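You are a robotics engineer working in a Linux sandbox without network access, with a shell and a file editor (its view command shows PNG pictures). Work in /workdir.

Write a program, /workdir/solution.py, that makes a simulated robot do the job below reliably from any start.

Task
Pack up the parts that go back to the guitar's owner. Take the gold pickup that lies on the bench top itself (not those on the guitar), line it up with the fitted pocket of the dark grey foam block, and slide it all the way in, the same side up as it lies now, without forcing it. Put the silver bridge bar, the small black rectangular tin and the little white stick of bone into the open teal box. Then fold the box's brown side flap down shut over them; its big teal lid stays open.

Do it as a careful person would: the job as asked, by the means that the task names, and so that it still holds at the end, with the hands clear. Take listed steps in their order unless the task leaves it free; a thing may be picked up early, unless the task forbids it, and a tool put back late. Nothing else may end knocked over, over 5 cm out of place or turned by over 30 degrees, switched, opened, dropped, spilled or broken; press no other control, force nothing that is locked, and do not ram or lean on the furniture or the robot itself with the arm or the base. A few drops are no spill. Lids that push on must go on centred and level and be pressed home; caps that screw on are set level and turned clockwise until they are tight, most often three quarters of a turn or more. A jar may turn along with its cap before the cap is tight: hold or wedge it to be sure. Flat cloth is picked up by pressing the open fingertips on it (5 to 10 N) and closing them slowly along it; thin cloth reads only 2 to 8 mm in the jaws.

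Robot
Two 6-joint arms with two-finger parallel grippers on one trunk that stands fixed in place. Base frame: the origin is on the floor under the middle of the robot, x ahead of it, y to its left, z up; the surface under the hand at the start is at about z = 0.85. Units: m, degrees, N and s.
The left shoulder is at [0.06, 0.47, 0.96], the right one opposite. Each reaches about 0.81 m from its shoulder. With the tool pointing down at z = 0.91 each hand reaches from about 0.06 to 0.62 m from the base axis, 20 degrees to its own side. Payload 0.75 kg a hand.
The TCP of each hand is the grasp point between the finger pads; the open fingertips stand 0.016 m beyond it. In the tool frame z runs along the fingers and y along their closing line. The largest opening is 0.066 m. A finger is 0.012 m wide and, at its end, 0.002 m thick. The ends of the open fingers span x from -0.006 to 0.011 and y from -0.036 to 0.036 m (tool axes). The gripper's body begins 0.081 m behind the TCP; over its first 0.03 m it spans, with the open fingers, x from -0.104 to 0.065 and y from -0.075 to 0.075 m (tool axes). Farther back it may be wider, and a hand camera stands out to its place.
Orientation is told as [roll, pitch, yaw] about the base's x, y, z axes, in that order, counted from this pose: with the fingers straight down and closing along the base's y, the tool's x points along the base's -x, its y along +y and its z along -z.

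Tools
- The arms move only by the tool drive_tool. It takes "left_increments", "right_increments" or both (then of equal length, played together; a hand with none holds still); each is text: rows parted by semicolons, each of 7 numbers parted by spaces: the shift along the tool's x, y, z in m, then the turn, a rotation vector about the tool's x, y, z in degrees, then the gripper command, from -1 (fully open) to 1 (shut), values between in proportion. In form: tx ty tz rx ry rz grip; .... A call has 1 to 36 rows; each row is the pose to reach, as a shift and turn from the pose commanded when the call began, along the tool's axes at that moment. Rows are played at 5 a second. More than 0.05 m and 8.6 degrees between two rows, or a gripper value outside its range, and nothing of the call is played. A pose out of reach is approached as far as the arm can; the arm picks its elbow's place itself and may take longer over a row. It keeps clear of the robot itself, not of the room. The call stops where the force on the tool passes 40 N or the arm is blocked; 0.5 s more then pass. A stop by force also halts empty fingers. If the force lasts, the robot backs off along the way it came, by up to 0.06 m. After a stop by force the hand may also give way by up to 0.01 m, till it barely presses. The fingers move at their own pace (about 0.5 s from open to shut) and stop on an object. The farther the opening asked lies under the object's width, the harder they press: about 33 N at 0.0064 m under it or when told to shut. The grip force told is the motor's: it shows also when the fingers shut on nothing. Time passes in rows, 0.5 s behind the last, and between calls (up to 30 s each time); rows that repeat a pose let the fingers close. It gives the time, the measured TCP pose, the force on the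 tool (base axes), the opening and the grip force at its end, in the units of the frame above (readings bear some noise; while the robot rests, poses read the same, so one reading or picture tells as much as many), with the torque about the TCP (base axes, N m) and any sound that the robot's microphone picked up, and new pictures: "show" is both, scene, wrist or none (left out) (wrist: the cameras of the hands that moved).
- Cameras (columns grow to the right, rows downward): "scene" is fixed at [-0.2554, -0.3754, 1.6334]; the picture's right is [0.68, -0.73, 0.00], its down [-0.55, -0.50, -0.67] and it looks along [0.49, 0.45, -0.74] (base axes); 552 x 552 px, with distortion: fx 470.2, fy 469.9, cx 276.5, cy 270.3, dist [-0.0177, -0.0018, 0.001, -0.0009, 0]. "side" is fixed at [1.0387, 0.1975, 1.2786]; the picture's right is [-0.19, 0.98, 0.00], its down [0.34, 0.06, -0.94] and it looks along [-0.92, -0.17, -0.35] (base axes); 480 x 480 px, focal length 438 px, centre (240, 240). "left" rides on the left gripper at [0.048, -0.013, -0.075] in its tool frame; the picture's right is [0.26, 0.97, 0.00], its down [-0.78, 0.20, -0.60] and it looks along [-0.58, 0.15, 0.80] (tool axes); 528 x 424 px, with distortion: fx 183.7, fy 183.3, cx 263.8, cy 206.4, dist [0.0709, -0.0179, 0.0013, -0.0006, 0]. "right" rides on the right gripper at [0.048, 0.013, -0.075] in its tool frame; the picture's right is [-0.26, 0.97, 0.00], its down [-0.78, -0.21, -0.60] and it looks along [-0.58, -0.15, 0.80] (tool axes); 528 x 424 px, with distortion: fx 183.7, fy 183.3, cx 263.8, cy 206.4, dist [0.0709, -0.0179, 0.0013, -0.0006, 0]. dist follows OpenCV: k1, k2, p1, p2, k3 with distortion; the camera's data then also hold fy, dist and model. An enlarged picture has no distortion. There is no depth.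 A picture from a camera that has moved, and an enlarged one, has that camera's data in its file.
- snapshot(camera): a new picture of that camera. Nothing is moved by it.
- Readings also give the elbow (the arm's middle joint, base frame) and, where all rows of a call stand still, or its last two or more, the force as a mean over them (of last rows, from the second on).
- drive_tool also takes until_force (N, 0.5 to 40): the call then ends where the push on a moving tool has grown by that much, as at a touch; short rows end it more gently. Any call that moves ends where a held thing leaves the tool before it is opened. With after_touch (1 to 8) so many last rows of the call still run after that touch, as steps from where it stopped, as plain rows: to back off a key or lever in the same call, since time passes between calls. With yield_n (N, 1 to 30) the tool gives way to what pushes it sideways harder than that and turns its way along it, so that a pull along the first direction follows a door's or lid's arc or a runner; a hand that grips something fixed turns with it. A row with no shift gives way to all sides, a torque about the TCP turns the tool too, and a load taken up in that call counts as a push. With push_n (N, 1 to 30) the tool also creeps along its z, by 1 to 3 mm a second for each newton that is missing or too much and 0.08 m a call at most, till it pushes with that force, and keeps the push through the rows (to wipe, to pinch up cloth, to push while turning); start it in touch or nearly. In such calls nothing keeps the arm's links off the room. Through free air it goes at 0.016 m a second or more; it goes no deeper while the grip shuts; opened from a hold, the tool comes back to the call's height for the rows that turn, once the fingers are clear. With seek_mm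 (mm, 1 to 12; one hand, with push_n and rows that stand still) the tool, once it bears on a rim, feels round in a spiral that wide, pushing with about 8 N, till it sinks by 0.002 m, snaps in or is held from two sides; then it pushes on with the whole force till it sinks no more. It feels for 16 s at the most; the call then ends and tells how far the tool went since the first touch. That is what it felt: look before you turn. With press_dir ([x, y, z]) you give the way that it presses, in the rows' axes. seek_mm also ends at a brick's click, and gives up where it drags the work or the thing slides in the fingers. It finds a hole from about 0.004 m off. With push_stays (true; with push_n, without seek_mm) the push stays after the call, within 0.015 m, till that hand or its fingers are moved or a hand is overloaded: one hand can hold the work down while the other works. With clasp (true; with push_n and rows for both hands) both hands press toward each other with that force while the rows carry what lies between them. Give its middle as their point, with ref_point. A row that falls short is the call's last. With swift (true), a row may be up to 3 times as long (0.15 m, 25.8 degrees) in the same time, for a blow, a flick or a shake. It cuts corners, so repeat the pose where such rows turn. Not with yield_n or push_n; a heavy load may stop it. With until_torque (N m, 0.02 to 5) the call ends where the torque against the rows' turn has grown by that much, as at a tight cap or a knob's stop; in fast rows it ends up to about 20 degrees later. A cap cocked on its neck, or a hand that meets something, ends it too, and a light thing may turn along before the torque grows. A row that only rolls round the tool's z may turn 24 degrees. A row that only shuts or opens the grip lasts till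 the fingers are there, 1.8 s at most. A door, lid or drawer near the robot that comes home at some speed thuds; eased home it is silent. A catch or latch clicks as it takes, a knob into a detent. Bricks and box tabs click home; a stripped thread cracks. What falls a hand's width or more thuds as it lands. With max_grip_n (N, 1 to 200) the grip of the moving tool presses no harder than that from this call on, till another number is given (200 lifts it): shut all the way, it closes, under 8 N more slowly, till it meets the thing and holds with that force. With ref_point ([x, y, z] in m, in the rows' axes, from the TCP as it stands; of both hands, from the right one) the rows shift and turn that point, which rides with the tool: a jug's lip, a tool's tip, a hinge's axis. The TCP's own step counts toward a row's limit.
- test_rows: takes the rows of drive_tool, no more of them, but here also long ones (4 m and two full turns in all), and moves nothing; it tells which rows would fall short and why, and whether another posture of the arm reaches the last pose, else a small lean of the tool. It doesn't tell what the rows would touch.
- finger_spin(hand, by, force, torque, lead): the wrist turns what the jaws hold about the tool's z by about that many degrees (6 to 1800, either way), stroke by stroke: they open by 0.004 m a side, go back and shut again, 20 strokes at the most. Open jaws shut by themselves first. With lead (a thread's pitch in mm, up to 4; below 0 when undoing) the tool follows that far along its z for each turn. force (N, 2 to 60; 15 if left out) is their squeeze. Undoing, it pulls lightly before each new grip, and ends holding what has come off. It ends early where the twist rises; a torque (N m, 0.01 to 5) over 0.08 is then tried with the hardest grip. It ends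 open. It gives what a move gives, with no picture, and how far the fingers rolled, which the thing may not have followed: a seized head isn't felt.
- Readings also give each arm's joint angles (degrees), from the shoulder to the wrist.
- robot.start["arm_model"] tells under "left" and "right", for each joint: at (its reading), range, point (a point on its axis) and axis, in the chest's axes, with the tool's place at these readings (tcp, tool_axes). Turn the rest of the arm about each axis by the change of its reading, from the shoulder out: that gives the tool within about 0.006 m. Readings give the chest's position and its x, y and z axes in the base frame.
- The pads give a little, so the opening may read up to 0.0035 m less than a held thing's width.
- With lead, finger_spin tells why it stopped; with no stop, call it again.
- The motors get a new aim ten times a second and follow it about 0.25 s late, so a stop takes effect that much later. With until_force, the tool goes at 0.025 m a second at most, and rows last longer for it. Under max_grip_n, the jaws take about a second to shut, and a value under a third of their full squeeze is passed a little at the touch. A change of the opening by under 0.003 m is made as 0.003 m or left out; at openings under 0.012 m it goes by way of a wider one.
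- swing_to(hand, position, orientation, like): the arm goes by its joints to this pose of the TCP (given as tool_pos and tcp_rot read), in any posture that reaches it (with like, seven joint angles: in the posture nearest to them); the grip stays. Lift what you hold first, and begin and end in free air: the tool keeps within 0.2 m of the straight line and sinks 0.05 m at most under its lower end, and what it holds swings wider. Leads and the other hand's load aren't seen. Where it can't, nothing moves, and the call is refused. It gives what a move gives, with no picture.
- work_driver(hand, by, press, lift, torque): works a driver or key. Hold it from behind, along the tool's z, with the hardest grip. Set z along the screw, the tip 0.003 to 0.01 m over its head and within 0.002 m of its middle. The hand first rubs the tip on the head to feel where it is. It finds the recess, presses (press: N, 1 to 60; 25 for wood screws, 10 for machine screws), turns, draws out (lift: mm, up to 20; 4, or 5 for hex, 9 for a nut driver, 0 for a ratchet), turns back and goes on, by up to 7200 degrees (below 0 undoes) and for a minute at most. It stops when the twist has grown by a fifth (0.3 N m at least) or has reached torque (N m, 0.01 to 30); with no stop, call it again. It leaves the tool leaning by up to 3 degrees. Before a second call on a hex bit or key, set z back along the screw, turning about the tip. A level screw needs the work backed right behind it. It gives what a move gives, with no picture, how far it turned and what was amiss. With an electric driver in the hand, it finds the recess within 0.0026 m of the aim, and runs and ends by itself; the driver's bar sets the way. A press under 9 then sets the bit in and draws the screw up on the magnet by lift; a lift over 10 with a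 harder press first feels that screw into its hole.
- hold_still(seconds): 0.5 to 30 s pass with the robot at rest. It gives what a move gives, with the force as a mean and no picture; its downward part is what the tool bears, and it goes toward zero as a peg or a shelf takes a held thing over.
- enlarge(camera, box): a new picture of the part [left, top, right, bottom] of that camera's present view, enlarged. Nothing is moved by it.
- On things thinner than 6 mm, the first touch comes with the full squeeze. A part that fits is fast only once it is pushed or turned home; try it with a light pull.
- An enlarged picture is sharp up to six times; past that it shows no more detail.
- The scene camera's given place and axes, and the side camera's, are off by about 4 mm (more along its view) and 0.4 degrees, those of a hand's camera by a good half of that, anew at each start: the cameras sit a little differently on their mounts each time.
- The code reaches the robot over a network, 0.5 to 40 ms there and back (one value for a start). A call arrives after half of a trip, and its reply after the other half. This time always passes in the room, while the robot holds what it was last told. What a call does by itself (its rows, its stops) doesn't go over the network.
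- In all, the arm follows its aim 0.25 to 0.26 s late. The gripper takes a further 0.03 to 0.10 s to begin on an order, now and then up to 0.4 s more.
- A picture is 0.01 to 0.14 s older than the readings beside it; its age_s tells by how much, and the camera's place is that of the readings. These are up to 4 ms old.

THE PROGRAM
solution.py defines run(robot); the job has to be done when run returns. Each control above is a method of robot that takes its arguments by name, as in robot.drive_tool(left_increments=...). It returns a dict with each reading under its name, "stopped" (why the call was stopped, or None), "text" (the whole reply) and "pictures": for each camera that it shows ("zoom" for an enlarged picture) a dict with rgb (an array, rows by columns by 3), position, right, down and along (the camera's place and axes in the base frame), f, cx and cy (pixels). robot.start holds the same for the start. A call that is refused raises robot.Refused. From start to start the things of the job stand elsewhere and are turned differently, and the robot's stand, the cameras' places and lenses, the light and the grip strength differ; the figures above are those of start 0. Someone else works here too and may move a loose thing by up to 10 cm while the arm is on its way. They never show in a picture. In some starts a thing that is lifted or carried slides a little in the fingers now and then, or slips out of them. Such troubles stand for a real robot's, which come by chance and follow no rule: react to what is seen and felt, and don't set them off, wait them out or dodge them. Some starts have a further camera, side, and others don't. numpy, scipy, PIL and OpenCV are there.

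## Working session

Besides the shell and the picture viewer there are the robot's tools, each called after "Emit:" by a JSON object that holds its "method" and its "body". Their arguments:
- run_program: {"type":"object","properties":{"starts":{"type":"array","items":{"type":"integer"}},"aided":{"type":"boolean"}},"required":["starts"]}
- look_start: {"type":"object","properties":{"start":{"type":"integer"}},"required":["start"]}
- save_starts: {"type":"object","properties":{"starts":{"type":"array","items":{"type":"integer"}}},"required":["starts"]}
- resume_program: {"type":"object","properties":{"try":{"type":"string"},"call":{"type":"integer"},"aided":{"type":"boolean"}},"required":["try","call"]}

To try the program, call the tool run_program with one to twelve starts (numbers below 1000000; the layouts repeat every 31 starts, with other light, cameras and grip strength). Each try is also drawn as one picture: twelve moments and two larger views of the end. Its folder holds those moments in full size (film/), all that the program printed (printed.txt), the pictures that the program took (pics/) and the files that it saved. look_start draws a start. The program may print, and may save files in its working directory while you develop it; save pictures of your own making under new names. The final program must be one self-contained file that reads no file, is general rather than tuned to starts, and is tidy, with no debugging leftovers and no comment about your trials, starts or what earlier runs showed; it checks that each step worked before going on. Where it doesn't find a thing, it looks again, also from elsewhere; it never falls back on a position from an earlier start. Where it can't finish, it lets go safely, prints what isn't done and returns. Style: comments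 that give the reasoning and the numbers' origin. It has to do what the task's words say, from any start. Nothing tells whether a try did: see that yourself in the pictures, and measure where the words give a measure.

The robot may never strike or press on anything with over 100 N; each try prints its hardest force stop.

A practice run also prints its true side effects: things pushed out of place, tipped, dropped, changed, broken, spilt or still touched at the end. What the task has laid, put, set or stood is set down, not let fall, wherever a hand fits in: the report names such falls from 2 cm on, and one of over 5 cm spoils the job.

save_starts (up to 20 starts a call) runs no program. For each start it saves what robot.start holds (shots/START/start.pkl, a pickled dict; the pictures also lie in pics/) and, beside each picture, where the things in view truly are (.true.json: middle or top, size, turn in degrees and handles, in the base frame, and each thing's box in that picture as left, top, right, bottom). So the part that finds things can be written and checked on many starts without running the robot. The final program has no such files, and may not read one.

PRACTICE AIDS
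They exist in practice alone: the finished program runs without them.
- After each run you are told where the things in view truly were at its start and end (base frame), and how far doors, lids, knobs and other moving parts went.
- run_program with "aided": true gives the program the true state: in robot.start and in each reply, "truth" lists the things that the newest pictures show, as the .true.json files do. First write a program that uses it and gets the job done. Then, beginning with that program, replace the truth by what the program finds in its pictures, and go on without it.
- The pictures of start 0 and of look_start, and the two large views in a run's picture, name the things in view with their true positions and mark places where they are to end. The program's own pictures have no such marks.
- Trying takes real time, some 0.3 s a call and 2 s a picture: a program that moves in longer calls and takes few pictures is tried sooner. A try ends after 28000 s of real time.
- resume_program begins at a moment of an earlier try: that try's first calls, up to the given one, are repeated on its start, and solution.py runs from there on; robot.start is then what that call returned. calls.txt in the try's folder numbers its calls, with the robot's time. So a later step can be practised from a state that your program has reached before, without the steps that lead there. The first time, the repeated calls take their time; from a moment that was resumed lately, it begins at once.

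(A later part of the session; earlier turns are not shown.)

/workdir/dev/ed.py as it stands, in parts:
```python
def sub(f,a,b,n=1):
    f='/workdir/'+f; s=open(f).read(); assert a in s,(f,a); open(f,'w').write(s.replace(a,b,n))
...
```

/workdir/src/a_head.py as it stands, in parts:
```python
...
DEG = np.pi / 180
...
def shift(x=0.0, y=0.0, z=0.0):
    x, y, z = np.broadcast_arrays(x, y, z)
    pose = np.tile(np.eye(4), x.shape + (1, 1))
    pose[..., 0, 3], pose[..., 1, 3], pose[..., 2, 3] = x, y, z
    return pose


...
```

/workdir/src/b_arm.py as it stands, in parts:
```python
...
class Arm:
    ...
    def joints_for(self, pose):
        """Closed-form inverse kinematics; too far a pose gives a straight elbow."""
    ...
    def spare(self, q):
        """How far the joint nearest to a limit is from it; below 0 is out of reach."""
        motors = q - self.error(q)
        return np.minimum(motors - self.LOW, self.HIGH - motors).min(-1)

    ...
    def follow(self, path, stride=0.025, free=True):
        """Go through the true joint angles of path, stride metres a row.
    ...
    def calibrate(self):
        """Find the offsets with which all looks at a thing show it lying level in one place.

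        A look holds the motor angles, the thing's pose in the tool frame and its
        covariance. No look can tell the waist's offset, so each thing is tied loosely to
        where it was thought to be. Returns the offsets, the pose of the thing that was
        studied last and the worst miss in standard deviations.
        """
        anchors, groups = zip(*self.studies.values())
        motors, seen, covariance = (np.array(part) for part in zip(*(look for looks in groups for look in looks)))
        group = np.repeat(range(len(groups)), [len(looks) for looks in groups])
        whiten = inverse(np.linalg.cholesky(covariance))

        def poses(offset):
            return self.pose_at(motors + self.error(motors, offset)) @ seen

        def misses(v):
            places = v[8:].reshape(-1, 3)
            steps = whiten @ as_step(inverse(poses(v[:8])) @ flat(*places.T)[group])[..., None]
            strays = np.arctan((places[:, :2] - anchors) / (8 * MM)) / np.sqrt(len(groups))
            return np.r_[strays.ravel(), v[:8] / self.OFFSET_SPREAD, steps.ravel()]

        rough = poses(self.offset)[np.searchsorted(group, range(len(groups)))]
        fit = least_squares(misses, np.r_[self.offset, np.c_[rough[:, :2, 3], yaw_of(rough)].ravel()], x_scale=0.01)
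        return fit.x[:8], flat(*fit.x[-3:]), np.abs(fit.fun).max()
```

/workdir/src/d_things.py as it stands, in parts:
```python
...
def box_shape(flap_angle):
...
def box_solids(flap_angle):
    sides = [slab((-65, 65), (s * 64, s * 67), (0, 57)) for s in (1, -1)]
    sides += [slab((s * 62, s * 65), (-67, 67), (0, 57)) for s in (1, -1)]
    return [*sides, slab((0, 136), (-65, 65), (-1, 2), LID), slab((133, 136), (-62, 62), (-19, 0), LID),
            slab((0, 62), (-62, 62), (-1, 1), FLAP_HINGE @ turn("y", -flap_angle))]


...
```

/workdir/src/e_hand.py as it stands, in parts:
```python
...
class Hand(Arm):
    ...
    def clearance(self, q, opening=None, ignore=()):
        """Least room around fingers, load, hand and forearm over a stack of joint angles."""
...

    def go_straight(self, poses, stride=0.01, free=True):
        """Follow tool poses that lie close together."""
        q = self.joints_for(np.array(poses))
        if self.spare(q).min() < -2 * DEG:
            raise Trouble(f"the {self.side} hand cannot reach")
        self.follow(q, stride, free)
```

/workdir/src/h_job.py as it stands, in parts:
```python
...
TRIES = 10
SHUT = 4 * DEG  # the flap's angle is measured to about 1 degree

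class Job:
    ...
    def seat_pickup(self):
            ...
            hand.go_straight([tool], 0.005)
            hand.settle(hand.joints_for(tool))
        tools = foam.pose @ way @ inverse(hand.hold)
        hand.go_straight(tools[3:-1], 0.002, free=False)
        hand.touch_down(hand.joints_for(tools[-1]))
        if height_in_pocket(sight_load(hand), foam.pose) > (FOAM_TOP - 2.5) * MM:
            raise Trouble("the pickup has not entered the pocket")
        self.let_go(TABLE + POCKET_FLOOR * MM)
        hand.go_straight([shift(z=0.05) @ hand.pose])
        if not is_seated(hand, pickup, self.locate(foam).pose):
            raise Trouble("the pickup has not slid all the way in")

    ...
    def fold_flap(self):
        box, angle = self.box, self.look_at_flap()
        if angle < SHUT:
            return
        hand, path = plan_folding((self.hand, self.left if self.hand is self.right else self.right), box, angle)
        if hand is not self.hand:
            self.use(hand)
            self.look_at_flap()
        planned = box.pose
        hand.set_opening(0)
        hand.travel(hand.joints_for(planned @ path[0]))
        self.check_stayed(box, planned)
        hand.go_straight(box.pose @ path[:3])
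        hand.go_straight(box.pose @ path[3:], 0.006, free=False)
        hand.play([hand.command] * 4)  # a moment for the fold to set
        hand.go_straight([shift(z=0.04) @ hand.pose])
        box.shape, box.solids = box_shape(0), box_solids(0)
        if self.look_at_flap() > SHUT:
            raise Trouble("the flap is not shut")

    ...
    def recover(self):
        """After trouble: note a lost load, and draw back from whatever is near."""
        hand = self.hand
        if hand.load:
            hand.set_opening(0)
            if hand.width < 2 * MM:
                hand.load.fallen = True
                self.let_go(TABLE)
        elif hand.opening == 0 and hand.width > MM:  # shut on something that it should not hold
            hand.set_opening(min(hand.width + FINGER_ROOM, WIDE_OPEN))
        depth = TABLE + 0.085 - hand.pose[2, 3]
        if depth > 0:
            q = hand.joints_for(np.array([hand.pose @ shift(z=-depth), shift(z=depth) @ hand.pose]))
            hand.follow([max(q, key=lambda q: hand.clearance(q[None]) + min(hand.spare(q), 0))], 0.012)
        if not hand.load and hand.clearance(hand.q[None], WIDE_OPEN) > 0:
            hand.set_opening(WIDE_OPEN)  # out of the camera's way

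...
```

```bash
cd /workdir && cat src/g_eyes.py dev/hook.py dev/sum.sh dev/ed.py
```

```text
# ----------------------------------------------------------------------------
# Finding the things
# ----------------------------------------------------------------------------

LIKELY, ENOUGH, SURE = 0.45, 0.55, 0.75  # shares of a thing's edges that are found


def reddish(colours):
    return colours[..., 0] > 1.3 * colours[..., 1] + 5


def bench_edge(view):
    """The x at which the bench top begins: just beyond its reddish wooden lip."""
    x = np.arange(0.12, 0.4, 2 * MM)
    pixels = view.pixels(np.transpose(grid(x, np.arange(-0.5, 0.5, 0.01), [TABLE])))
    share = (reddish(look_up(view.image, pixels)) & view.shows(pixels)).reshape(len(x), -1).mean(1)
    return x[share >= 0.6 * share.max()].max() if share.max() > 0.15 else x[0]


def level(pose, z=TABLE):
    return flat(*pose[:2, 3], yaw_of(pose), z)


def apart(thing, a, b):
    """How far the thing's corners lie from each other at the two poses."""
    corners = np.transpose(grid((-0.5, 0.5), (-0.5, 0.5), [0])) * thing.size
    return np.linalg.norm(carry(a, corners) - carry(b, corners), axis=1).max()


def over(thing, points, border=0.0):
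    """Which of the points lie within the thing's outline, seen from above."""
    return (np.abs(carry(inverse(thing.pose), points)[:, :2]) < thing.size[:2] / 2 + border).all(1)


def doubts(hand, thing):
    """How far a thing may be off its guess, off the bench and out of level, by who looks."""
    height, tilt = (5, 0.6) if hand is None else (1.5, 0.6) if hand.calibrated else (12, 4)
    if thing.handled and not thing.small:  # a dropped pickup may lean on the foam
        height, tilt = 6, 10
    return np.array([10 * MM, 10 * MM, height * MM, tilt * DEG, tilt * DEG, 8 * DEG])


def around(point, radius):
    return point[:2, None] + (-radius, radius)


def cells_for(thing, things, zone):
    """Where in the zone the thing could lie: on the bench, in the box or on the foam."""
    x_range = np.maximum(zone[0], thing.zone[0, 0])
    cells = np.transpose(grid(np.arange(*x_range, thing.grain), np.arange(*zone[1], thing.grain), [TABLE]))
    under, height = (things[0], BOX_FLOOR) if thing.small else (things[1], FOAM_TOP)
    if thing.handled and under.pose is not None:
        cells[over(under, cells), 2] += height * MM
    return cells


def mask_decoys(view, thing, things, hand):
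    """Hide the larger things and the bench's reddish lip, whose rims look like a bar or a stick."""
    for other in things[:things.index(thing)] if thing.small else things[:1]:
        if other is not thing and other.pose is not None:
            margin = 2.5 * MM if hand and other.seen_by is hand else 8 * MM
            for frame, half in other.solids:
                view.hide(carry(other.pose @ frame, CORNERS * (half + margin)))
    if thing.small:
        view.free[cv2.dilate(reddish(view.image).astype(np.uint8), np.ones((5, 5))) > 0] = 0
    return view


def search(view, thing, cells, hand):
    """The best fit of the thing on any of the cells, or None if none of them is in view."""
    def fit_from(shape, pose):
        return Sighting(view, shape, pose, doubts(hand, thing), 1.5 * thing.grain)

    fits = [(fit_from(shape, pose), score) for shape in thing.shapes()
            for pose, score in likely_poses(view, shape, cells, thing.yaws, thing.grain, 5)]
    if not fits:
        return None
    best = max(fits, key=lambda fit: fit[0].support + fit[1])[0]
    # A poor fit may have caught a wrong edge: start it again from close by.
    steps = np.array([(0, 1), (0, -1), (1, 0), (-1, 0)]) * thing.grain if best.support < SURE else []
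    return max([best, *(fit_from(shape, best.guess @ shift(*step)) for step in steps for shape in thing.shapes())],
               key=lambda fit: fit.support)


def resting_pose(pose, thing, box):
    """Things lie level on the bench or the box's floor; only the pickup may get onto the foam."""
    if thing.small:
        return level(pose, TABLE + BOX_FLOOR * MM * (box.pose is not None and over(box, pose[None, :3, 3])[0]))
    return pose if thing.handled and pose[2, 3] > TABLE + 5 * MM else level(pose)


def spot(hand, thing, radius=0.03):
    """Look for the thing within radius of where it was, without moving. Returns the sighting."""
    view = mask_decoys(hand.look(thing.outline(radius / 2)), thing, hand.things, hand)
    doubt, least = doubts(hand, thing), 0.2
    if thing.seen_by is hand and not thing.small:  # a few edges tell that it has stayed put
        doubt, least = doubt * (0.4, 0.4, 1, 1, 1, 0.3), 0.07
    fit = Sighting(view, thing.shape, thing.pose, doubt, 1.5 * thing.grain, least)
    if fit.support < SURE:
        other = search(view, thing, cells_for(thing, hand.things, around(thing.pose[:, 3], radius)), hand)
        fit = other if other and other.support > fit.support + 0.05 else fit
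    if fit.support < ENOUGH:
        return None
    thing.shape, thing.pose = fit.shape, resting_pose(fit.pose, thing, hand.things[0])
    thing.seen_by = hand if hand.calibrated else None
    return fit


def as_look(hand, thing, fit):
    """A sighting as the calibration takes it.

    Blur and glare shift edges by up to a millimetre, which spoils distance and
    tilt the more, the narrower the thing is. Its bearing stays good.
    """
    eye, share = (inverse(fit.pose) @ fit.view.pose)[:3, 3], MM / thing.size[1]
    covariance = fit.covariance + np.diag(np.repeat([0.5 * MM, 0.2 * DEG], 3) ** 2 + (0, 0, 0, share ** 2, share ** 2, 0))
    covariance[:3, :3] += np.outer(eye, eye) * share ** 2
    return hand.motors, inverse(hand.pose) @ fit.pose, covariance


def sweep(thing, things, zone, camera=None, hand=None):
    """A likely pose of the thing in a stretch of the bench, from one distant picture, or None."""
    frame = np.transpose(grid(*zone, (TABLE, TABLE + np.ptp(thing.shape.points[:, 2]))))
    view = mask_decoys(hand.look(frame) if hand else camera.zoom(frame), thing, things, hand)
    fit = search(view, thing, cells_for(thing, things, zone), hand)
    return resting_pose(fit.pose, thing, things[0]) if fit and fit.support > LIKELY else None


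def sight_load(hand):
    """See how the pickup sits in the fingers: they fix its yaw and roll, but it may slide and pitch."""
    held, shape = hand.pose @ hand.hold, hand.load.shape
    view = hand.look(carry(held, shape.points * 1.3), hide_load=False)
    doubt = [4 * MM, MM, 3 * MM, 2 * DEG, 6 * DEG, 2 * DEG]
    fit = Sighting(view, shape, held, doubt, 5 * MM)
    if fit.support < 0.65:
        for along, down, pitch in zip(*grid((-7, 0, 7), (0, 5), (-14, 0, 14))):
            other = Sighting(view, shape, held @ shift(along * MM, 0, -down * MM) @ turn("y", pitch * DEG),
                             doubt, 5 * MM)
            fit = other if other.support > fit.support + 0.05 else fit
    if fit.support < LIKELY:
        raise Trouble("the pickup cannot be made out in the fingers")
    hand.hold = inverse(hand.pose) @ fit.pose
    return fit.pose


def height_in_pocket(pose, foam):
    """How high above the bench the highest corner of the pickup's underside is."""
    return carry(inverse(foam) @ pose, rectangle(*PICKUP_BODY[:2], 0) * MM)[:, 2].max()


def is_seated(hand, pickup, foam):
    """Whether the pickup lies on the pocket's floor; the walls fix all but its height and tilt."""
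    seat = foam @ shift(z=POCKET_FLOOR * MM)
    view = hand.look(carry(seat, pickup.shape.points * 1.4))
    fit = Sighting(view, pickup.shape, seat, [0.7 * MM, 0.7 * MM, 6 * MM, 3 * DEG, 3 * DEG, DEG], 6 * MM)
    return fit.support > ENOUGH and height_in_pocket(fit.pose, foam) < (POCKET_FLOOR + 4) * MM


def flap_angle(hand, box):
    """Measure how far the flap stands open, and bring the box's pose and shape up to date."""
    view = hand.look(box.outline(0.01))
    angles = np.array([0, 10, 25, 45, 70, 100, 126]) * DEG
    fit = max((Sighting(view, box_shape(angle), box.pose, doubts(hand, box), 12 * MM) for angle in angles),
              key=lambda fit: fit.support)
    if fit.support < ENOUGH:
        return None
    hinge = fit.pose @ in_metres(FLAP_HINGE)
    only_hinge = np.array([0.5 * MM, 0.5 * MM, 0.5 * MM, 0.2 * DEG, 15 * DEG, 0.2 * DEG])
    flaps = [Sighting(view, flap_shape(angle), hinge @ turn("y", -angle), only_hinge, 6 * MM, 0.15) for angle in angles]
    # The box's walls can pass for a half-shut flap, so the angles in between need better evidence.
    flap = flaps[np.argmax([fit.support + 0.15 * (angle in angles[[0, -1]]) for fit, angle in zip(flaps, angles)])]
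    if flap.support < ENOUGH:
        return None
    angle = -as_step(inverse(hinge) @ flap.pose)[4]
    box.pose, box.seen_by, box.shape, box.solids = level(fit.pose), hand, box_shape(angle), box_solids(angle)
    return angle


# ---- dev hooks
import pickle, traceback, time
np.set_printoptions(suppress=True, linewidth=200, precision=1)
NAMES={'box':'pickup box','foam block':'foam tray pocket','pickup':'new neck pickup','bridge':'nickel guitar bridge','tin':'pick tin','bone':'bone nut blank'}
LOG=[]; TRUTH={}; RAW={}; STATE={'tag':'','t':0}
def note_truth(r):
    for x in r.get('truth') or []:
        if x['name'] in('box flap','box lid','pick tin lid'):
            if abs(RAW.get(x['name'],x['now'])-x['now'])>1: print('   truth',x['name'],x['now'])
            RAW[x['name']]=x['now']
        if x['name']=='new neck pickup': RAW['pu']=(x['foot_top_z'],x['tilt'])
        for k,n in NAMES.items():
            if x['name']==n:
                T=flat(*(x.get('centre') or x['top'])[:2],x['yaw']*DEG)
                if k in TRUTH and np.linalg.norm((T-TRUTH[k])[:2,3])>.0025: print('   truth moved',k,(T-TRUTH[k])[:2,3]/MM,'yaw',round((yaw_of(T)-yaw_of(TRUTH[k]))/DEG),x.get('foot_top_z'),x.get('tilt'))
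                TRUTH[k]=T
class Tap:
    def __init__(s,robot): s.Refused=robot.Refused; s.r=robot; s.start=robot.start; note_truth(robot.start)
    def enlarge(s,**k):
        r=s.r.enlarge(**k); note_truth(r); STATE['pic']=r['pictures']['zoom']; STATE['n']=STATE.get('n',0)+1; return r
    def drive_tool(s,**k):
        r=s.r.drive_tool(**k); STATE['t']=r['time']; STATE['last']=r
        if r['stopped']: print('   STOPPED',r['stopped'])
        return r
    def __getattr__(s,n): return getattr(s.r,n)
_zoom=Camera.zoom
def zoom(self,points):
    v=_zoom(self,points); p=STATE['pic']
    v.rec=dict(tag=STATE['tag'],cam=self.name,jpg=cv2.imencode('.png',p['rgb'])[1],f=p['f'],cx=p['cx'],cy=p['cy'],pose=v.pose.copy(),truth=dict(TRUTH),fits=[],free=None,t=STATE['t']); LOG.append(v); return v
Camera.zoom=zoom
def dump():
    for v in LOG: v.rec['free']=np.packbits(v.free)
    pickle.dump(MOVES,open('moves.pkl','wb')); LOG[0].rec['edge']=STATE['edge']
    pickle.dump([v.rec for v in LOG],open('log.pkl','wb'))
def err(name,pose):
    if name not in TRUTH: return ''
    d=as_step(inverse(TRUTH[name])@pose); y=d[5]/DEG
    if name not in('box','foam block'): y=(yaw_of(pose)-yaw_of(TRUTH[name]))/DEG; y=(y+90)%180-90
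    return f'err {(pose-TRUTH[name])[:3,3]/MM} yaw {y:.1f}'
_spot=spot
def spot(hand,thing,radius=.03):
    STATE['tag']='spot '+thing.name; g=thing.pose; seen=thing.seen_by is hand; f=_spot(hand,thing,radius); r=LOG[-1].rec; r.update(seen=seen,handled=thing.handled,guess=g,radius=radius,motors=hand.motors.copy(),mount=hand.mount.copy(),offset=hand.offset.copy(),width=hand.width,calibrated=hand.calibrated,load=hand.load and hand.load.name)
    if f: r['fits'].append((thing.name,f.pose,f.support))
    print(f'  [{len(LOG)-1}] t{STATE["t"]:.0f} {hand.side[0]} spot {thing.name}',f'{f.support:.2f}{" tipped" if f.shape is thing.tipped else ""} d{(f.pose-g)[:3,3]/MM} {err(thing.name,f.pose)}' if f else 'NONE'); return f
def wrap(cls,name,after):
    f=getattr(cls,name)
    def g(self,*a,**k):
        STATE['tag']=name; r=f(self,*a,**k); after(self,r,*a,**k); return r
    setattr(cls,name,g)
wrap(Hand,'sight_fingers',lambda s,r:print('  fingers',s.side,r.pose[:3,3]/MM,round(r.support,2)))
wrap(Arm,'calibrate',lambda s,r:print('  calib',r[0]/DEG,'worst %.1f'%r[2]))
_sl=sight_load
def sight_load(hand):
    STATE['tag']='load'; g=hand.pose@hand.hold
    try: p=_sl(hand)
    finally: LOG[-1].rec.update(held=g,tool=hand.pose)
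    rel=inverse(hand.things[1].pose)@p; s=[f.support for f in FITS[-20:] if f.pose is p][0]; LOG[-1].rec['fits'].append(('pickup',p,s))
    e=Rotation.from_matrix(rel[:3,:3]).as_euler('xyz',degrees=True); h=inverse(TIP@DOWN)@hand.hold
    print(f'  [{len(LOG)-1}] load {s:.2f} hold',h[:3,3]/MM,Rotation.from_matrix(h[:3,:3]).as_euler('xyz',degrees=True),'in foam',rel[:3,3]/MM,e,RAW.get('pu')); return p
FITS=[]
wrap(Sighting,'__init__',lambda s,r,*a,**k:(FITS.append(s),FITS.__delitem__(slice(0,-40))))
_is=is_seated
def is_seated(hand,pickup,foam):
    STATE['tag']='seated'; r=_is(hand,pickup,foam); f=FITS[-1]; LOG[-1].rec['fits'].append(('pickup',f.pose,f.support)); LOG[-1].rec['foam']=foam
    print(f'  [{len(LOG)-1}] seated {r} {f.support:.2f} h {height_in_pocket(f.pose,foam)/MM:.1f}',RAW.get('pu')); return r
MOVES=[]
wrap(Arm,'play',lambda s,r,c:MOVES.append(dict(side=s.side,commands=np.array(c),motors=s.motors.copy(),slack=s.slack.copy(),droop=s.lags[:,0].copy(),band=s.lags[:,1].copy(),load=s.load and s.load.name,z=s.pose[2,3],F=STATE['last'][s.side+'_contact_force'],t=STATE['t'])))
wrap(Arm,'touch_down',lambda s,r,q:print('  touch miss',s.miss(q)/MM,'F',STATE['last'][s.side+'_contact_force']))
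wrap(Arm,'set_opening',lambda s,r,o:o or print(f'  grip {s.width/MM:.1f}'))
def after_follow(s,r,path,stride=0,free=True):
    if not free and stride!=.005: print('  contact move miss',s.miss(path[-1])/MM,'F',STATE['last'][s.side+'_contact_force'])
wrap(Arm,'follow',after_follow)

_sweep=sweep
def sweep(thing,things,zone,camera=None,hand=None):
    STATE['tag']='sweep '+thing.name; p=_sweep(thing,things,zone,camera,hand); r=LOG[-1].rec; r.update(handled=thing.handled,zone=zone,calibrated=hand and hand.calibrated)
    if p is not None: r['fits'].append((thing.name,p,0))
    print(f'  [{len(LOG)-1}] sweep {r["cam"]} {thing.name}',err(thing.name,p) if p is not None else 'NONE'); return p
_fa=flap_angle
def flap_angle(hand,box):
    STATE['tag']='flap'; g=box.pose
    try: a=_fa(hand,box); print(f'  [{len(LOG)-1}] flap',a and round(a/DEG,1),RAW.get('box flap'),'box',err('box',box.pose)); return a
    finally: LOG[-1].rec.update(guess=g,flap=RAW.get('box flap'))
_persist=Job.persist
def persist(self,step,*a,**k):
    print('==',step.__name__,[x.name for x in a if hasattr(x,'name')],'t',STATE['t'],'cpu %.0f'%time.process_time()); r=_persist(self,step,*a,**k)
    if not r: print('== FAILED')
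    return r
Job.persist=persist
def run(robot):
    job=Job(Tap(robot))
    STATE['edge']=job.box.zone[0,0]+.01
    try: print('UNDONE',job.run(),RAW,'t',STATE['t'])
    except Exception: traceback.print_exc(file=__import__('sys').stdout)
    finally: dump(); print((' '*70+'\n')*30)
#!/bin/sh
# short view of a run's logs
for d in /workdir/runs/$1_*; do echo "#### $d"; grep -E "Trouble|STOPPED|FAILED|UNDONE|Traceback|Error|seated|flap |touch miss|NONE|worst ([4-9]|[0-9][0-9])" $d/printed.txt | grep -v "truth" | cut -c1-${2:-130} | head -${3:-40}; done
def sub(f,a,b,n=1):
    f='/workdir/'+f; s=open(f).read(); assert a in s,(f,a); open(f,'w').write(s.replace(a,b,n))
def cut(f,a,b,new):
    """replace from a up to (not including) b; b=None: to the end"""
    f='/workdir/'+f; s=open(f).read(); i=s.index(a); j=len(s) if b is None else s.index(b,i+1); open(f,'w').write(s[:i]+new+s[j:])
A,B,C,D,E,F,G,H=['src/'+n+'.py' for n in 'a_head b_arm c_view d_things e_hand f_plan g_eyes h_job'.split()]
```

```bash
cd /workdir/dev && python3 - <<'E'
from ed import *
sub(E,'''    def go_straight(self''','''    def draw_back(self, distance):
        """Leave along the fingers or straight up, whichever has more room and reach."""
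        q = self.joints_for(np.array([self.pose @ shift(z=-distance), shift(z=distance) @ self.pose]))
        self.follow([max(q, key=lambda q: self.clearance(q[None]) + min(self.spare(q), 0))], 0.012)

    def go_straight(self''')
sub(H,'''        hand.go_straight([shift(z=0.05) @ hand.pose])
''','''        hand.draw_back(0.05)
''')
sub(H,'''        hand.go_straight([shift(z=0.04) @ hand.pose])
        box.shape, box.solids = box_shape(0), box_solids(0)
''','''        box.shape, box.solids = box_shape(0), box_solids(0)
        hand.draw_back(0.04)
''')
sub(H,'''            q = hand.joints_for(np.array([hand.pose @ shift(z=-depth), shift(z=depth) @ hand.pose]))
            hand.follow([max(q, key=lambda q: hand.clearance(q[None]) + min(hand.spare(q), 0))], 0.012)
''','''            hand.draw_back(depth)
''')
sub(H,'''SHUT = 4 * DEG  # the flap's angle is measured to about 1 degree''','''SHUT = 6 * DEG  # the angle of a flap that lies flat is measured to about 2 degrees''')
sub(B,'''Returns the offsets, the pose of the thing that was
        studied last and the worst miss in standard deviations.''','''Returns the offsets, and of the thing that was
        studied last its pose and its looks' worst miss in standard deviations.''')
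sub(B,'''np.abs(fit.fun).max()''','''np.abs(fit.fun[-6 * len(groups[-1]):]).max()''')
E
cd /workdir && dev/mk.sh dev/hook.py && python3 -c "import solution" && cat dev/mk.sh
```

```text
#!/bin/sh
cd /workdir; cat src/*.py "$@" > solution.py; python3 -c "import ast;ast.parse(open('solution.py').read())"
```

Emit:
{"method": "run_program", "body": {"starts": [0,1,5,6,12,14], "aided": true}}

```text
start 0: the program ran to its end; ended at 322 s after 187 calls; force stops 0; side effects: none; picture: runs/013_start0/film.png
truly, at the start (base frame, m): new neck pickup middle [0.253, 0.374, 0.865], turned 49.0 degrees; foam tray pocket top [0.384, 0.226, 0.854], turned -59.0 degrees; nickel guitar bridge middle [0.252, -0.301, 0.857], turned -176.0 degrees; pickup box top [0.289, -0.027, 0.853], turned 157.0 degrees; pick tin middle [0.375, -0.262, 0.854], turned -57.0 degrees; bone nut blank middle [0.41, -0.191, 0.854], turned 82.0 degrees; box flap middle [0.365, -0.059, 0.932], turned to 126.0 degrees (shut 0.0, open 170.0); box lid middle [0.248, -0.121, 0.974], turned to 118.2 degrees (shut 0.0, open 175.0); pick tin lid middle [0.374, -0.262, 0.86], turned to -0.0 degrees (shut 0.0, open 120.0); pickup box middle [0.289, -0.027, 0.878], turned 157.0 degrees; guitar pick middle [0.496, -0.25, 0.851], turned -80.0 degrees; guitar pick middle [0.496, -0.321, 0.851], turned 40.0 degrees; foam tray middle [0.387, 0.229, 0.862], turned -59.0 degrees; gold control knob middle [0.502, -0.065, 0.857], turned -90.0 degrees; gold control knob middle [0.498, 0.172, 0.857], turned -90.0 degrees; alcohol pad dish middle [0.615, -0.29, 0.858], turned -90.0 degrees
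truly, at the end (base frame, m): new neck pickup middle [0.384, 0.23, 0.869], turned 122.0 degrees; foam tray pocket top [0.384, 0.229, 0.854], turned -58.0 degrees; nickel guitar bridge middle [0.298, 0.003, 0.86], turned -23.0 degrees; pickup box top [0.289, -0.026, 0.853], turned 157.0 degrees; pick tin middle [0.304, -0.046, 0.857], turned 69.0 degrees; bone nut blank middle [0.267, -0.029, 0.857], turned -113.0 degrees; box flap middle [0.321, -0.039, 0.907], turned to -0.0 degrees (shut 0.0, open 170.0); felt oil dauber middle [0.51, 0.43, 0.877], turned -55.0 degrees; soldering block middle [0.52, -0.485, 0.859], turned -90.0 degrees; felt polishing block middle [0.525, 0.515, 0.864], turned -114.0 degrees; foam tray middle [0.387, 0.232, 0.862], turned -58.0 degrees; guitar pick middle [0.496, -0.321, 0.851], turned 40.0 degrees; box lid middle [0.248, -0.121, 0.974], turned to 118.4 degrees (shut 0.0, open 175.0); oil pad tin middle [0.53, 0.61, 0.856], turned -90.0 degrees; brass wool tip cleaner middle [0.55, -0.67, 0.863], turned -90.0 degrees; guitar pick middle [0.496, -0.25, 0.851], turned -80.0 degrees
truly, parts that move: box flap turns from 0 (shut) to 170 (open) degrees: 126 at the start, -0 to 126 on the way, -0 at the end; box lid turns from 0 (shut) to 175 (open) degrees: 118.2 at the start, 118.2 to 118.4 on the way, 118.4 at the end; pick tin lid turns from 0 (shut) to 120 (open) degrees: -0 at the start, -0 to 0.1 on the way, 0.1 at the end; neck tone pot shaft turns from 0 (shut) to 300 (open) degrees: 95 at the start, 95 to 95 on the way, 95 at the end; vibrato arm turns from 0 (shut) to 130 (open) degrees: 0 at the start, 0 to 0 on the way, 0 at the end
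5  0. ] yaw -0.5
  grip 0.0
  [68] t298 r spot box 0.99 d[0.1 1.1 2.8] err [-4.3 -1.4  2.8] yaw -0.8
  contact move miss [ -1.5   0.1 -10.1] F [7.1, 10.8, 18.9]
   truth box flap -0.0
  [69] flap -0.3 -0.0 box err [-4.6 -2.3  0. ] yaw -0.4
== park [] t 314.1 cpu 48
UNDONE [] {'pu': ([0.854, 0.884], 0), 'box flap': -0.0, 'box lid': 118.4, 'pick tin lid': 0.1} t 322.1

start 1: the program ran to its end; ended at 307 s after 176 calls; force stops 0; side effects: none; picture: runs/013_start1/film.png
truly, at the start (base frame, m): new neck pickup middle [0.298, 0.399, 0.865], turned 63.0 degrees; foam tray pocket top [0.338, 0.171, 0.854], turned -145.0 degrees; nickel guitar bridge middle [0.262, -0.156, 0.857], turned 96.0 degrees; pickup box top [0.391, -0.04, 0.853], turned -12.0 degrees; pick tin middle [0.402, -0.279, 0.854], turned -133.0 degrees; bone nut blank middle [0.342, -0.334, 0.854], turned -139.0 degrees; box flap middle [0.31, -0.023, 0.932], turned to 126.0 degrees (shut 0.0, open 170.0); box lid middle [0.413, 0.061, 0.974], turned to 118.2 degrees (shut 0.0, open 175.0); foam tray middle [0.341, 0.169, 0.862], turned -145.0 degrees; pickup box middle [0.391, -0.04, 0.878], turned -12.0 degrees; pick tin lid middle [0.402, -0.279, 0.86], turned to -0.0 degrees (shut 0.0, open 120.0); gold control knob middle [0.498, 0.172, 0.857], turned -90.0 degrees; gold control knob middle [0.52, 0.21, 0.857], turned -90.0 degrees; guitar pick middle [0.496, -0.25, 0.851], turned -80.0 degrees; gold control knob middle [0.502, -0.065, 0.857], turned -90.0 degrees; guitar pick middle [0.496, -0.321, 0.851], turned 40.0 degrees
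truly, at the end (base frame, m): new neck pickup middle [0.338, 0.173, 0.869], turned -145.0 degrees; foam tray pocket top [0.337, 0.174, 0.854], turned -145.0 degrees; nickel guitar bridge middle [0.396, -0.004, 0.86], turned 165.0 degrees; pickup box top [0.392, -0.039, 0.853], turned -12.0 degrees; pick tin middle [0.408, -0.054, 0.857], turned -103.0 degrees; bone nut blank middle [0.37, -0.046, 0.857], turned -104.0 degrees; box flap middle [0.358, -0.032, 0.907], turned to -0.0 degrees (shut 0.0, open 170.0); felt oil dauber middle [0.51, 0.43, 0.877], turned -55.0 degrees; soldering block middle [0.52, -0.485, 0.859], turned -90.0 degrees; felt polishing block middle [0.525, 0.515, 0.864], turned -114.0 degrees; guitar pick middle [0.496, -0.321, 0.851], turned 40.0 degrees; oil pad tin middle [0.53, 0.61, 0.856], turned -90.0 degrees; foam tray middle [0.34, 0.171, 0.862], turned -145.0 degrees; brass wool tip cleaner middle [0.55, -0.67, 0.863], turned -90.0 degrees; guitar pick middle [0.496, -0.25, 0.851], turned -80.0 degrees; gold control knob middle [0.535, 0.28, 0.857], turned -90.0 degrees
truly, parts that move: box flap turns from 0 (shut) to 170 (open) degrees: 126 at the start, -0 to 126 on the way, -0 at the end; box lid turns from 0 (shut) to 175 (open) degrees: 118.2 at the start, 116.4 to 118.2 on the way, 116.6 at the end; pick tin lid turns from 0 (shut) to 120 (open) degrees: -0 at the start, -0 to -0 on the way, -0 at the end; neck tone pot shaft turns from 0 (shut) to 300 (open) degrees: 95 at the start, 95 to 95 on the way, 95 at the end; meter key slides from 0 (shut) to 2 (open) mm: -0 at the start, -0 to -0 on the way, -0 at the end; vibrato arm turns from 0 (shut) to 130 (open) degrees: 0 at the start, 0 to 0 on the way, 0 at the end
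7 1.2 0. ] yaw 0.3
  grip 0.0
  [63] t283 r spot box 0.70 d[-0.4  1.4 -0.2] err [ 4.3  2.6 -0.2] yaw -0.2
  contact move miss [  0.5  -1.9 -12.1] F [3.9, 5.8, 19.5]
   truth box flap -0.0
  [64] flap 1.9 -0.0 box err [4.8 0.8 0. ] yaw 0.3
== park [] t 298.9 cpu 47
UNDONE [] {'pu': ([0.854, 0.884], 0), 'box flap': -0.0, 'box lid': 116.6, 'pick tin lid': -0.0} t 306.6

start 5: the program ran to its end; ended at 286 s after 184 calls; force stops 0; side effects: none; picture: runs/013_start5/film.png
truly, at the start (base frame, m): new neck pickup middle [0.398, 0.344, 0.865], turned -67.0 degrees; foam tray pocket top [0.308, 0.194, 0.854], turned -59.0 degrees; nickel guitar bridge middle [0.338, -0.24, 0.857], turned 96.0 degrees; pickup box top [0.319, -0.092, 0.853], turned 68.0 degrees; pick tin middle [0.388, -0.218, 0.854], turned 31.0 degrees; bone nut blank middle [0.42, -0.329, 0.854], turned 35.0 degrees; box flap middle [0.288, -0.169, 0.932], turned to 126.0 degrees (shut 0.0, open 170.0); box lid middle [0.224, -0.054, 0.974], turned to 118.2 degrees (shut 0.0, open 175.0); foam tray middle [0.311, 0.197, 0.862], turned -59.0 degrees; pickup box middle [0.319, -0.092, 0.878], turned 68.0 degrees; pick tin lid middle [0.388, -0.219, 0.86], turned to -0.0 degrees (shut 0.0, open 120.0); gold control knob middle [0.498, 0.172, 0.857], turned -90.0 degrees; guitar pick middle [0.496, -0.25, 0.851], turned -80.0 degrees; gold control knob middle [0.502, -0.065, 0.857], turned -90.0 degrees; gold control knob middle [0.52, 0.21, 0.857], turned -90.0 degrees; guitar pick middle [0.496, -0.321, 0.851], turned 40.0 degrees
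truly, at the end (base frame, m): new neck pickup middle [0.308, 0.197, 0.869], turned -59.0 degrees; foam tray pocket top [0.307, 0.198, 0.854], turned -59.0 degrees; nickel guitar bridge middle [0.329, -0.058, 0.86], turned 158.0 degrees; pickup box top [0.321, -0.084, 0.853], turned 69.0 degrees; pick tin middle [0.335, -0.105, 0.857], turned 67.0 degrees; bone nut blank middle [0.291, -0.086, 0.857], turned 71.0 degrees; box flap middle [0.309, -0.116, 0.907], turned to -0.0 degrees (shut 0.0, open 170.0); felt oil dauber middle [0.51, 0.43, 0.877], turned -55.0 degrees; felt polishing block middle [0.525, 0.515, 0.864], turned -114.0 degrees; soldering block middle [0.52, -0.485, 0.859], turned -90.0 degrees; foam tray middle [0.31, 0.2, 0.862], turned -59.0 degrees; oil pad tin middle [0.53, 0.61, 0.856], turned -90.0 degrees; guitar pick middle [0.496, -0.321, 0.851], turned 40.0 degrees; brass wool tip cleaner middle [0.55, -0.67, 0.863], turned -90.0 degrees; guitar pick middle [0.496, -0.25, 0.851], turned -80.0 degrees; gold control knob middle [0.535, 0.28, 0.857], turned -90.0 degrees
truly, parts that move: box flap turns from 0 (shut) to 170 (open) degrees: 126 at the start, -0 to 128.7 on the way, -0 at the end; box lid turns from 0 (shut) to 175 (open) degrees: 118.2 at the start, 118.2 to 118.6 on the way, 118.6 at the end; pick tin lid turns from 0 (shut) to 120 (open) degrees: -0 at the start, -0 to 2.1 on the way, 1.3 at the end; neck tone pot shaft turns from 0 (shut) to 300 (open) degrees: 95 at the start, 95 to 95 on the way, 95 at the end
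aw 0 [0.853, 0.867] 0
   truth moved box [2. 8.] yaw 1 None None
   truth moved tin [3. 8.] yaw 1 [0.853, 0.861] 0
   truth moved bone [2. 7.] yaw 1 [0.853, 0.861] 0
   truth box flap -0.0
  [65] flap 3.6 -0.0 box err [4.  1.1 0. ] yaw 0.8
== park [] t 280.3 cpu 38
UNDONE [] {'pu': ([0.854, 0.884], 0), 'box flap': -0.0, 'box lid': 118.6, 'pick tin lid': 1.3} t 286.3

start 6: the program ran to its end; ended at 323 s after 192 calls; force stops 0; side effects: none; picture: runs/013_start6/film.png
truly, at the start (base frame, m): new neck pickup middle [0.443, 0.421, 0.865], turned -21.0 degrees; foam tray pocket top [0.393, 0.163, 0.854], turned -100.0 degrees; nickel guitar bridge middle [0.308, -0.183, 0.857], turned -168.0 degrees; pickup box top [0.443, -0.05, 0.853], turned -3.0 degrees; pick tin middle [0.46, -0.26, 0.854], turned 97.0 degrees; bone nut blank middle [0.517, -0.306, 0.854], turned -23.0 degrees; box flap middle [0.36, -0.047, 0.932], turned to 126.0 degrees (shut 0.0, open 170.0); box lid middle [0.448, 0.052, 0.974], turned to 118.2 degrees (shut 0.0, open 175.0); foam tray middle [0.397, 0.164, 0.862], turned -100.0 degrees; pickup box middle [0.443, -0.05, 0.878], turned -3.0 degrees; pick tin lid middle [0.461, -0.26, 0.86], turned to -0.0 degrees (shut 0.0, open 120.0); guitar pick middle [0.546, -0.2, 0.851], turned -80.0 degrees; guitar pick middle [0.546, -0.271, 0.851], turned 40.0 degrees; gold control knob middle [0.552, -0.015, 0.857], turned -90.0 degrees; gold control knob middle [0.548, 0.222, 0.857], turned -90.0 degrees; gold control knob middle [0.57, 0.26, 0.857], turned -90.0 degrees
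truly, at the end (base frame, m): new neck pickup middle [0.395, 0.164, 0.869], turned 80.0 degrees; foam tray pocket top [0.396, 0.164, 0.854], turned -99.0 degrees; nickel guitar bridge middle [0.452, -0.012, 0.86], turned -2.0 degrees; pickup box top [0.444, -0.05, 0.853], turned -2.0 degrees; pick tin middle [0.461, -0.064, 0.857], turned -93.0 degrees; bone nut blank middle [0.413, -0.053, 0.857], turned -92.0 degrees; box flap middle [0.409, -0.049, 0.907], turned to -0.0 degrees (shut 0.0, open 170.0); felt oil dauber middle [0.56, 0.48, 0.877], turned -55.0 degrees; soldering block middle [0.57, -0.435, 0.859], turned -90.0 degrees; felt polishing block middle [0.575, 0.565, 0.864], turned -114.0 degrees; foam tray middle [0.4, 0.165, 0.862], turned -99.0 degrees; brass wool tip cleaner middle [0.6, -0.62, 0.863], turned -90.0 degrees; oil pad tin middle [0.58, 0.66, 0.856], turned -90.0 degrees; gold control knob middle [0.585, 0.33, 0.857], turned -90.0 degrees; guitar pick middle [0.546, -0.271, 0.851], turned 40.0 degrees
truly, parts that move: box flap turns from 0 (shut) to 170 (open) degrees: 126 at the start, -0 to 126 on the way, -0 at the end; box lid turns from 0 (shut) to 175 (open) degrees: 118.2 at the start, 118.2 to 118.4 on the way, 118.4 at the end; pick tin lid turns from 0 (shut) to 120 (open) degrees: -0 at the start, -0 to 0.5 on the way, -0 at the end; neck tone pot shaft turns from 0 (shut) to 300 (open) degrees: 95 at the start, 95 to 95 on the way, 95 at the end; meter key slides from 0 (shut) to 2 (open) mm: -0 at the start, -0 to -0 on the way, -0 at the end; vibrato arm turns from 0 (shut) to 130 (open) degrees: 0 at the start, 0 to 0 on the way, 0 at the end
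 err [1.4 3.1 0. ] yaw 1.3
  grip 0.0
  [61] t301 r spot box 0.90 d[1.6 1.3 1. ] err [3.  4.4 1. ] yaw 0.5
  contact move miss [-0.4 -1.4 -8.3] F [13.5, 15.2, 20.0]
   truth box flap -0.0
  [62] flap 3.3 -0.0 box err [3.1 1.7 0. ] yaw 0.8
== park [] t 315.7 cpu 38
UNDONE [] {'pu': ([0.854, 0.884], 0), 'box flap': -0.0, 'box lid': 118.4, 'pick tin lid': -0.0} t 323.2

start 12: the program ran to its end; ended at 333 s after 184 calls; force stops 0; side effects: none; picture: runs/013_start12/film.png
truly, at the start (base frame, m): new neck pickup middle [0.266, 0.209, 0.865], turned 17.0 degrees; foam tray pocket top [0.362, 0.076, 0.854], turned 25.0 degrees; nickel guitar bridge middle [0.273, -0.31, 0.857], turned -113.0 degrees; pickup box top [0.374, -0.117, 0.853], turned -166.0 degrees; pick tin middle [0.403, -0.288, 0.854], turned -137.0 degrees; bone nut blank middle [0.451, -0.456, 0.854], turned 148.0 degrees; box flap middle [0.454, -0.097, 0.932], turned to 126.0 degrees (shut 0.0, open 170.0); foam tray middle [0.36, 0.079, 0.862], turned 25.0 degrees; box lid middle [0.398, -0.217, 0.974], turned to 118.2 degrees (shut 0.0, open 175.0); pickup box middle [0.374, -0.117, 0.878], turned -166.0 degrees; gold control knob middle [0.498, 0.122, 0.857], turned -90.0 degrees; pick tin lid middle [0.403, -0.288, 0.86], turned to -0.0 degrees (shut 0.0, open 120.0); gold control knob middle [0.52, 0.16, 0.857], turned -90.0 degrees; gold control knob middle [0.502, -0.115, 0.857], turned -90.0 degrees; guitar pick middle [0.496, -0.3, 0.851], turned -80.0 degrees; gold control knob middle [0.535, 0.23, 0.857], turned -90.0 degrees
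truly, at the end (base frame, m): new neck pickup middle [0.364, 0.081, 0.869], turned 25.0 degrees; foam tray pocket top [0.364, 0.08, 0.854], turned 26.0 degrees; nickel guitar bridge middle [0.385, -0.112, 0.86], turned 104.0 degrees; pickup box top [0.357, -0.119, 0.853], turned -166.0 degrees; pick tin middle [0.344, -0.146, 0.857], turned 14.0 degrees; bone nut blank middle [0.343, -0.106, 0.857], turned 14.0 degrees; box flap middle [0.39, -0.11, 0.907], turned to -0.0 degrees (shut 0.0, open 170.0); box lid middle [0.383, -0.219, 0.974], turned to 118.4 degrees (shut 0.0, open 175.0); felt oil dauber middle [0.51, 0.38, 0.877], turned -55.0 degrees; felt polishing block middle [0.525, 0.465, 0.864], turned -114.0 degrees; soldering block middle [0.52, -0.535, 0.859], turned -90.0 degrees; guitar pick middle [0.496, -0.371, 0.851], turned 40.0 degrees; guitar pick middle [0.496, -0.3, 0.851], turned -80.0 degrees; gold guitar bridge middle [0.505, 0.695, 0.857], turned -76.0 degrees; pick tin lid middle [0.344, -0.147, 0.863], turned to -0.0 degrees (shut 0.0, open 120.0); guitar pick middle [0.592, -0.43, 0.853], turned 110.0 degrees
truly, parts that move: box flap turns from 0 (shut) to 170 (open) degrees: 126 at the start, -0 to 129.2 on the way, -0 at the end; box lid turns from 0 (shut) to 175 (open) degrees: 118.2 at the start, 118.2 to 118.4 on the way, 118.4 at the end; pick tin lid turns from 0 (shut) to 120 (open) degrees: -0 at the start, -0 to -0 on the way, -0 at the end; neck tone pot shaft turns from 0 (shut) to 300 (open) degrees: 95 at the start, 95 to 95 on the way, 95 at the end; vibrato arm turns from 0 (shut) to 130 (open) degrees: 0 at the start, 0 to 0 on the way, 0 at the end; vibrato rocker turns from -2 (shut) to 12 (open) degrees: -0 at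 the start, -0 to -0 on the way, -0 at the end; bridge tone pot shaft turns from 0 (shut) to 300 (open) degrees: 205 at the start, 205 to 205 on the way, 205 at the end
7] 0
   truth moved box [-13.  -3.] yaw 0 None None
   truth moved tin [-12.  -3.] yaw 0 [0.853, 0.861] 0
   truth moved bone [-13.  -4.] yaw 0 [0.853, 0.861] 0
   truth box flap -0.0
  [63] flap -2.5 -0.0 box err [ 8.6 -9.2  0. ] yaw 0.9
== park [] t 326.7 cpu 49
UNDONE [] {'pu': ([0.854, 0.884], 0), 'box flap': -0.0, 'box lid': 118.4, 'pick tin lid': -0.0} t 332.8

start 14: the program ran to its end; ended at 301 s after 180 calls; force stops 0; side effects: none; picture: runs/013_start14/film.png
truly, at the start (base frame, m): new neck pickup middle [0.458, 0.344, 0.865], turned -103.0 degrees; foam tray pocket top [0.44, 0.121, 0.854], turned 30.0 degrees; nickel guitar bridge middle [0.369, -0.258, 0.857], turned 25.0 degrees; pickup box top [0.348, -0.051, 0.853], turned 11.0 degrees; pick tin middle [0.481, -0.165, 0.854], turned -2.0 degrees; bone nut blank middle [0.433, -0.349, 0.854], turned 162.0 degrees; box flap middle [0.267, -0.067, 0.932], turned to 126.0 degrees (shut 0.0, open 170.0); box lid middle [0.329, 0.05, 0.974], turned to 118.2 degrees (shut 0.0, open 175.0); pickup box middle [0.348, -0.051, 0.878], turned 11.0 degrees; foam tray middle [0.437, 0.124, 0.862], turned 30.0 degrees; pick tin lid middle [0.481, -0.166, 0.86], turned to -0.0 degrees (shut 0.0, open 120.0); guitar pick middle [0.546, -0.25, 0.851], turned -80.0 degrees; guitar pick middle [0.546, -0.321, 0.851], turned 40.0 degrees; gold control knob middle [0.552, -0.065, 0.857], turned -90.0 degrees; gold control knob middle [0.548, 0.172, 0.857], turned -90.0 degrees; gold control knob middle [0.57, 0.21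, 0.857], turned -90.0 degrees
truly, at the end (base frame, m): new neck pickup middle [0.441, 0.123, 0.869], turned 30.0 degrees; foam tray pocket top [0.441, 0.122, 0.854], turned 30.0 degrees; nickel guitar bridge middle [0.35, -0.011, 0.86], turned 10.0 degrees; pickup box top [0.352, -0.049, 0.853], turned 11.0 degrees; pick tin middle [0.372, -0.053, 0.857], turned -80.0 degrees; bone nut blank middle [0.332, -0.054, 0.857], turned 101.0 degrees; box flap middle [0.319, -0.056, 0.907], turned to -0.0 degrees (shut 0.0, open 170.0); felt oil dauber middle [0.56, 0.43, 0.877], turned -55.0 degrees; soldering block middle [0.57, -0.485, 0.859], turned -90.0 degrees; felt polishing block middle [0.575, 0.515, 0.864], turned -114.0 degrees; guitar pick middle [0.546, -0.321, 0.851], turned 40.0 degrees; oil pad tin middle [0.58, 0.61, 0.856], turned -90.0 degrees
truly, parts that move: box flap turns from 0 (shut) to 170 (open) degrees: 126 at the start, -0 to 126 on the way, -0 at the end; box lid turns from 0 (shut) to 175 (open) degrees: 118.2 at the start, 118.2 to 118.6 on the way, 118.6 at the end; pick tin lid turns from 0 (shut) to 120 (open) degrees: -0 at the start, -0 to 0.2 on the way, -0 at the end; neck tone pot shaft turns from 0 (shut) to 300 (open) degrees: 95 at the start, 95 to 95 on the way, 95 at the end; vibrato arm turns from 0 (shut) to 130 (open) degrees: 0 at the start, 0 to 0 on the way, 0 at the end
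[0.853, 0.867] 0
   truth moved box [4. 3.] yaw 1 None None
   truth moved tin [5. 4.] yaw 0 [0.853, 0.861] 0
   truth moved bone [4. 3.] yaw 0 [0.853, 0.861] 0
   truth box flap -0.0
  [67] flap 3.5 -0.0 box err [-0.4  2.4  0. ] yaw -1.7
== park [] t 294.6 cpu 44
UNDONE [] {'pu': ([0.854, 0.884], 0), 'box flap': -0.0, 'box lid': 118.6, 'pick tin lid': -0.0} t 301.3
```

```bash
cd /workdir && for d in runs/013_*; do echo "#### $d"; grep -E "Trouble|STOPPED|FAILED|Traceback|Error|NONE|worst ([4-9]|[0-9][0-9])|truth box lid|truth pick" $d/printed.txt | cut -c1-130 | head -20; done
```

```text
#### runs/013_start0
  [38] t144 r spot bone NONE
  [39] t144 r spot bone NONE
  [40] t147 r spot bone NONE
  [41] sweep right bone NONE
  [43] t158 r spot bone NONE
  [51] t199 r spot box NONE
#### runs/013_start1
   truth box lid 116.4
  calib [-0.1 -6.4  8.  -0.5 -3.8 -1.5  5.1  0.1] worst 49.7
  calib [-0.   0.6  0.   0.7 -3.  -0.1 -1.9 -1.5] worst 18.8
  [46] t192 r spot box NONE
#### runs/013_start12
  calib [ 0.1 -2.   3.2 -2.6 -2.5  3.6 -0.1  1.4] worst 49.5
  calib [ 0.2  0.6  0.1 -2.1 -1.5  1.4  0.8 -1.4] worst 19.6
#### runs/013_start14
  [13] t49 l spot box NONE
  [14] t49 l spot box NONE
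  calib [-0.   1.8 -1.8 -0.4  1.3 -0.4 -2.5  0.4] worst 7.8
  calib [-0.1  1.4 -1.1  0.7  0.7  2.2 -2.2 -0.3] worst 7.9
#### runs/013_start5
  [39] t138 r spot bone NONE
   STOPPED stopped in row 6 (right hand): the held thing left the tool; the commanded pose is now the measured one
Trouble: the right arm was stopped (stopped in row 6 (right hand): the held thing left the tool; the commanded pose is now the mea
   truth pick tin lid 2.1
#### runs/013_start6
  [44] t206 r spot box NONE
```

```bash
cd /workdir && grep -n -B8 -A3 "truth box lid" runs/013_start1/printed.txt | cut -c1-150 | head -40; echo; grep -A25 "== fold" runs/013_start12/printed.txt | cut -c1-150 | head -24
```

```text
40-  [22] load 0.72 hold [-0.7  0.2 -5.4] [  -0.2    1.  -179.9] in foam [-2.8  0.3 53.5] [10.1 -4.5  0.2] ([0.897, 0.94], 11)
41-   truth moved pickup [-3. -4.] yaw 0 [0.88, 0.924] 12
42-  [23] t88 l spot foam block 0.90 d[0.  0.1 0.9] err [5.2 9.  0.9] yaw 0.8
43-  [24] load 0.67 hold [-0.5 -0.2 -5.6] [   0.6    1.4 -180. ] in foam [ 2.3  1.8 36.8] [10.6 -5.   0.3] ([0.88, 0.924], 12)
44-  contact move miss [-0.6  1.1  0.1] F [-11.9, 12.4, -3.2]
45-  touch miss [ 0.3 -0.4 -0.2] F [-0.6, 0.0, 7.7]
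46-   truth moved pickup [1. 3.] yaw 0 [0.867, 0.899] 1
47-  [25] load 0.70 hold [-0.5 -1.2 -5.5] [  3.9  -2.8 179.6] in foam [-2.1 -1.3 17.8] [ 3.3 -4.4 -0.5] ([0.867, 0.899], 1)
48:   truth box lid 116.4
49-  [26] t103 l spot foam block 0.92 d[-0.5  3.6  2.2] err [5.7 9.6 2.2] yaw 1.1
50-  [27] seated True 0.75 h 4.7 ([0.854, 0.884], 0)
51-== prepare ['bridge'] t 103.0 cpu 26

== fold_flap [] t 300.3 cpu 47
  [61] flap 124.0 126.1 box err [ 8.  -7.1  0. ] yaw -0.8
  grip 0.0
  [62] t312 r spot box 1.00 d[-3.5  0.6  3.3] err [ 4.5 -6.6  3.3] yaw -0.6
  contact move miss [ -1.1   1.1 -10.1] F [9.8, 5.8, 18.1]
   truth moved bridge [-13.  -3.] yaw 1 [0.853, 0.867] 0
   truth moved box [-13.  -3.] yaw 0 None None
   truth moved tin [-12.  -3.] yaw 0 [0.853, 0.861] 0
   truth moved bone [-13.  -4.] yaw 0 [0.853, 0.861] 0
   truth box flap -0.0
  [63] flap -2.5 -0.0 box err [ 8.6 -9.2  0. ] yaw 0.9
== park [] t 326.7 cpu 49
UNDONE [] {'pu': ([0.854, 0.884], 0), 'box flap': -0.0, 'box lid': 118.4, 'pick tin lid': -0.0} t 332.8
                                                                      
                                                                      
                                                                      
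                                                                      
                                                                      
                                                                      
                                                                      
                                                                      
                                                                      
                                                                      
                                                                      
```

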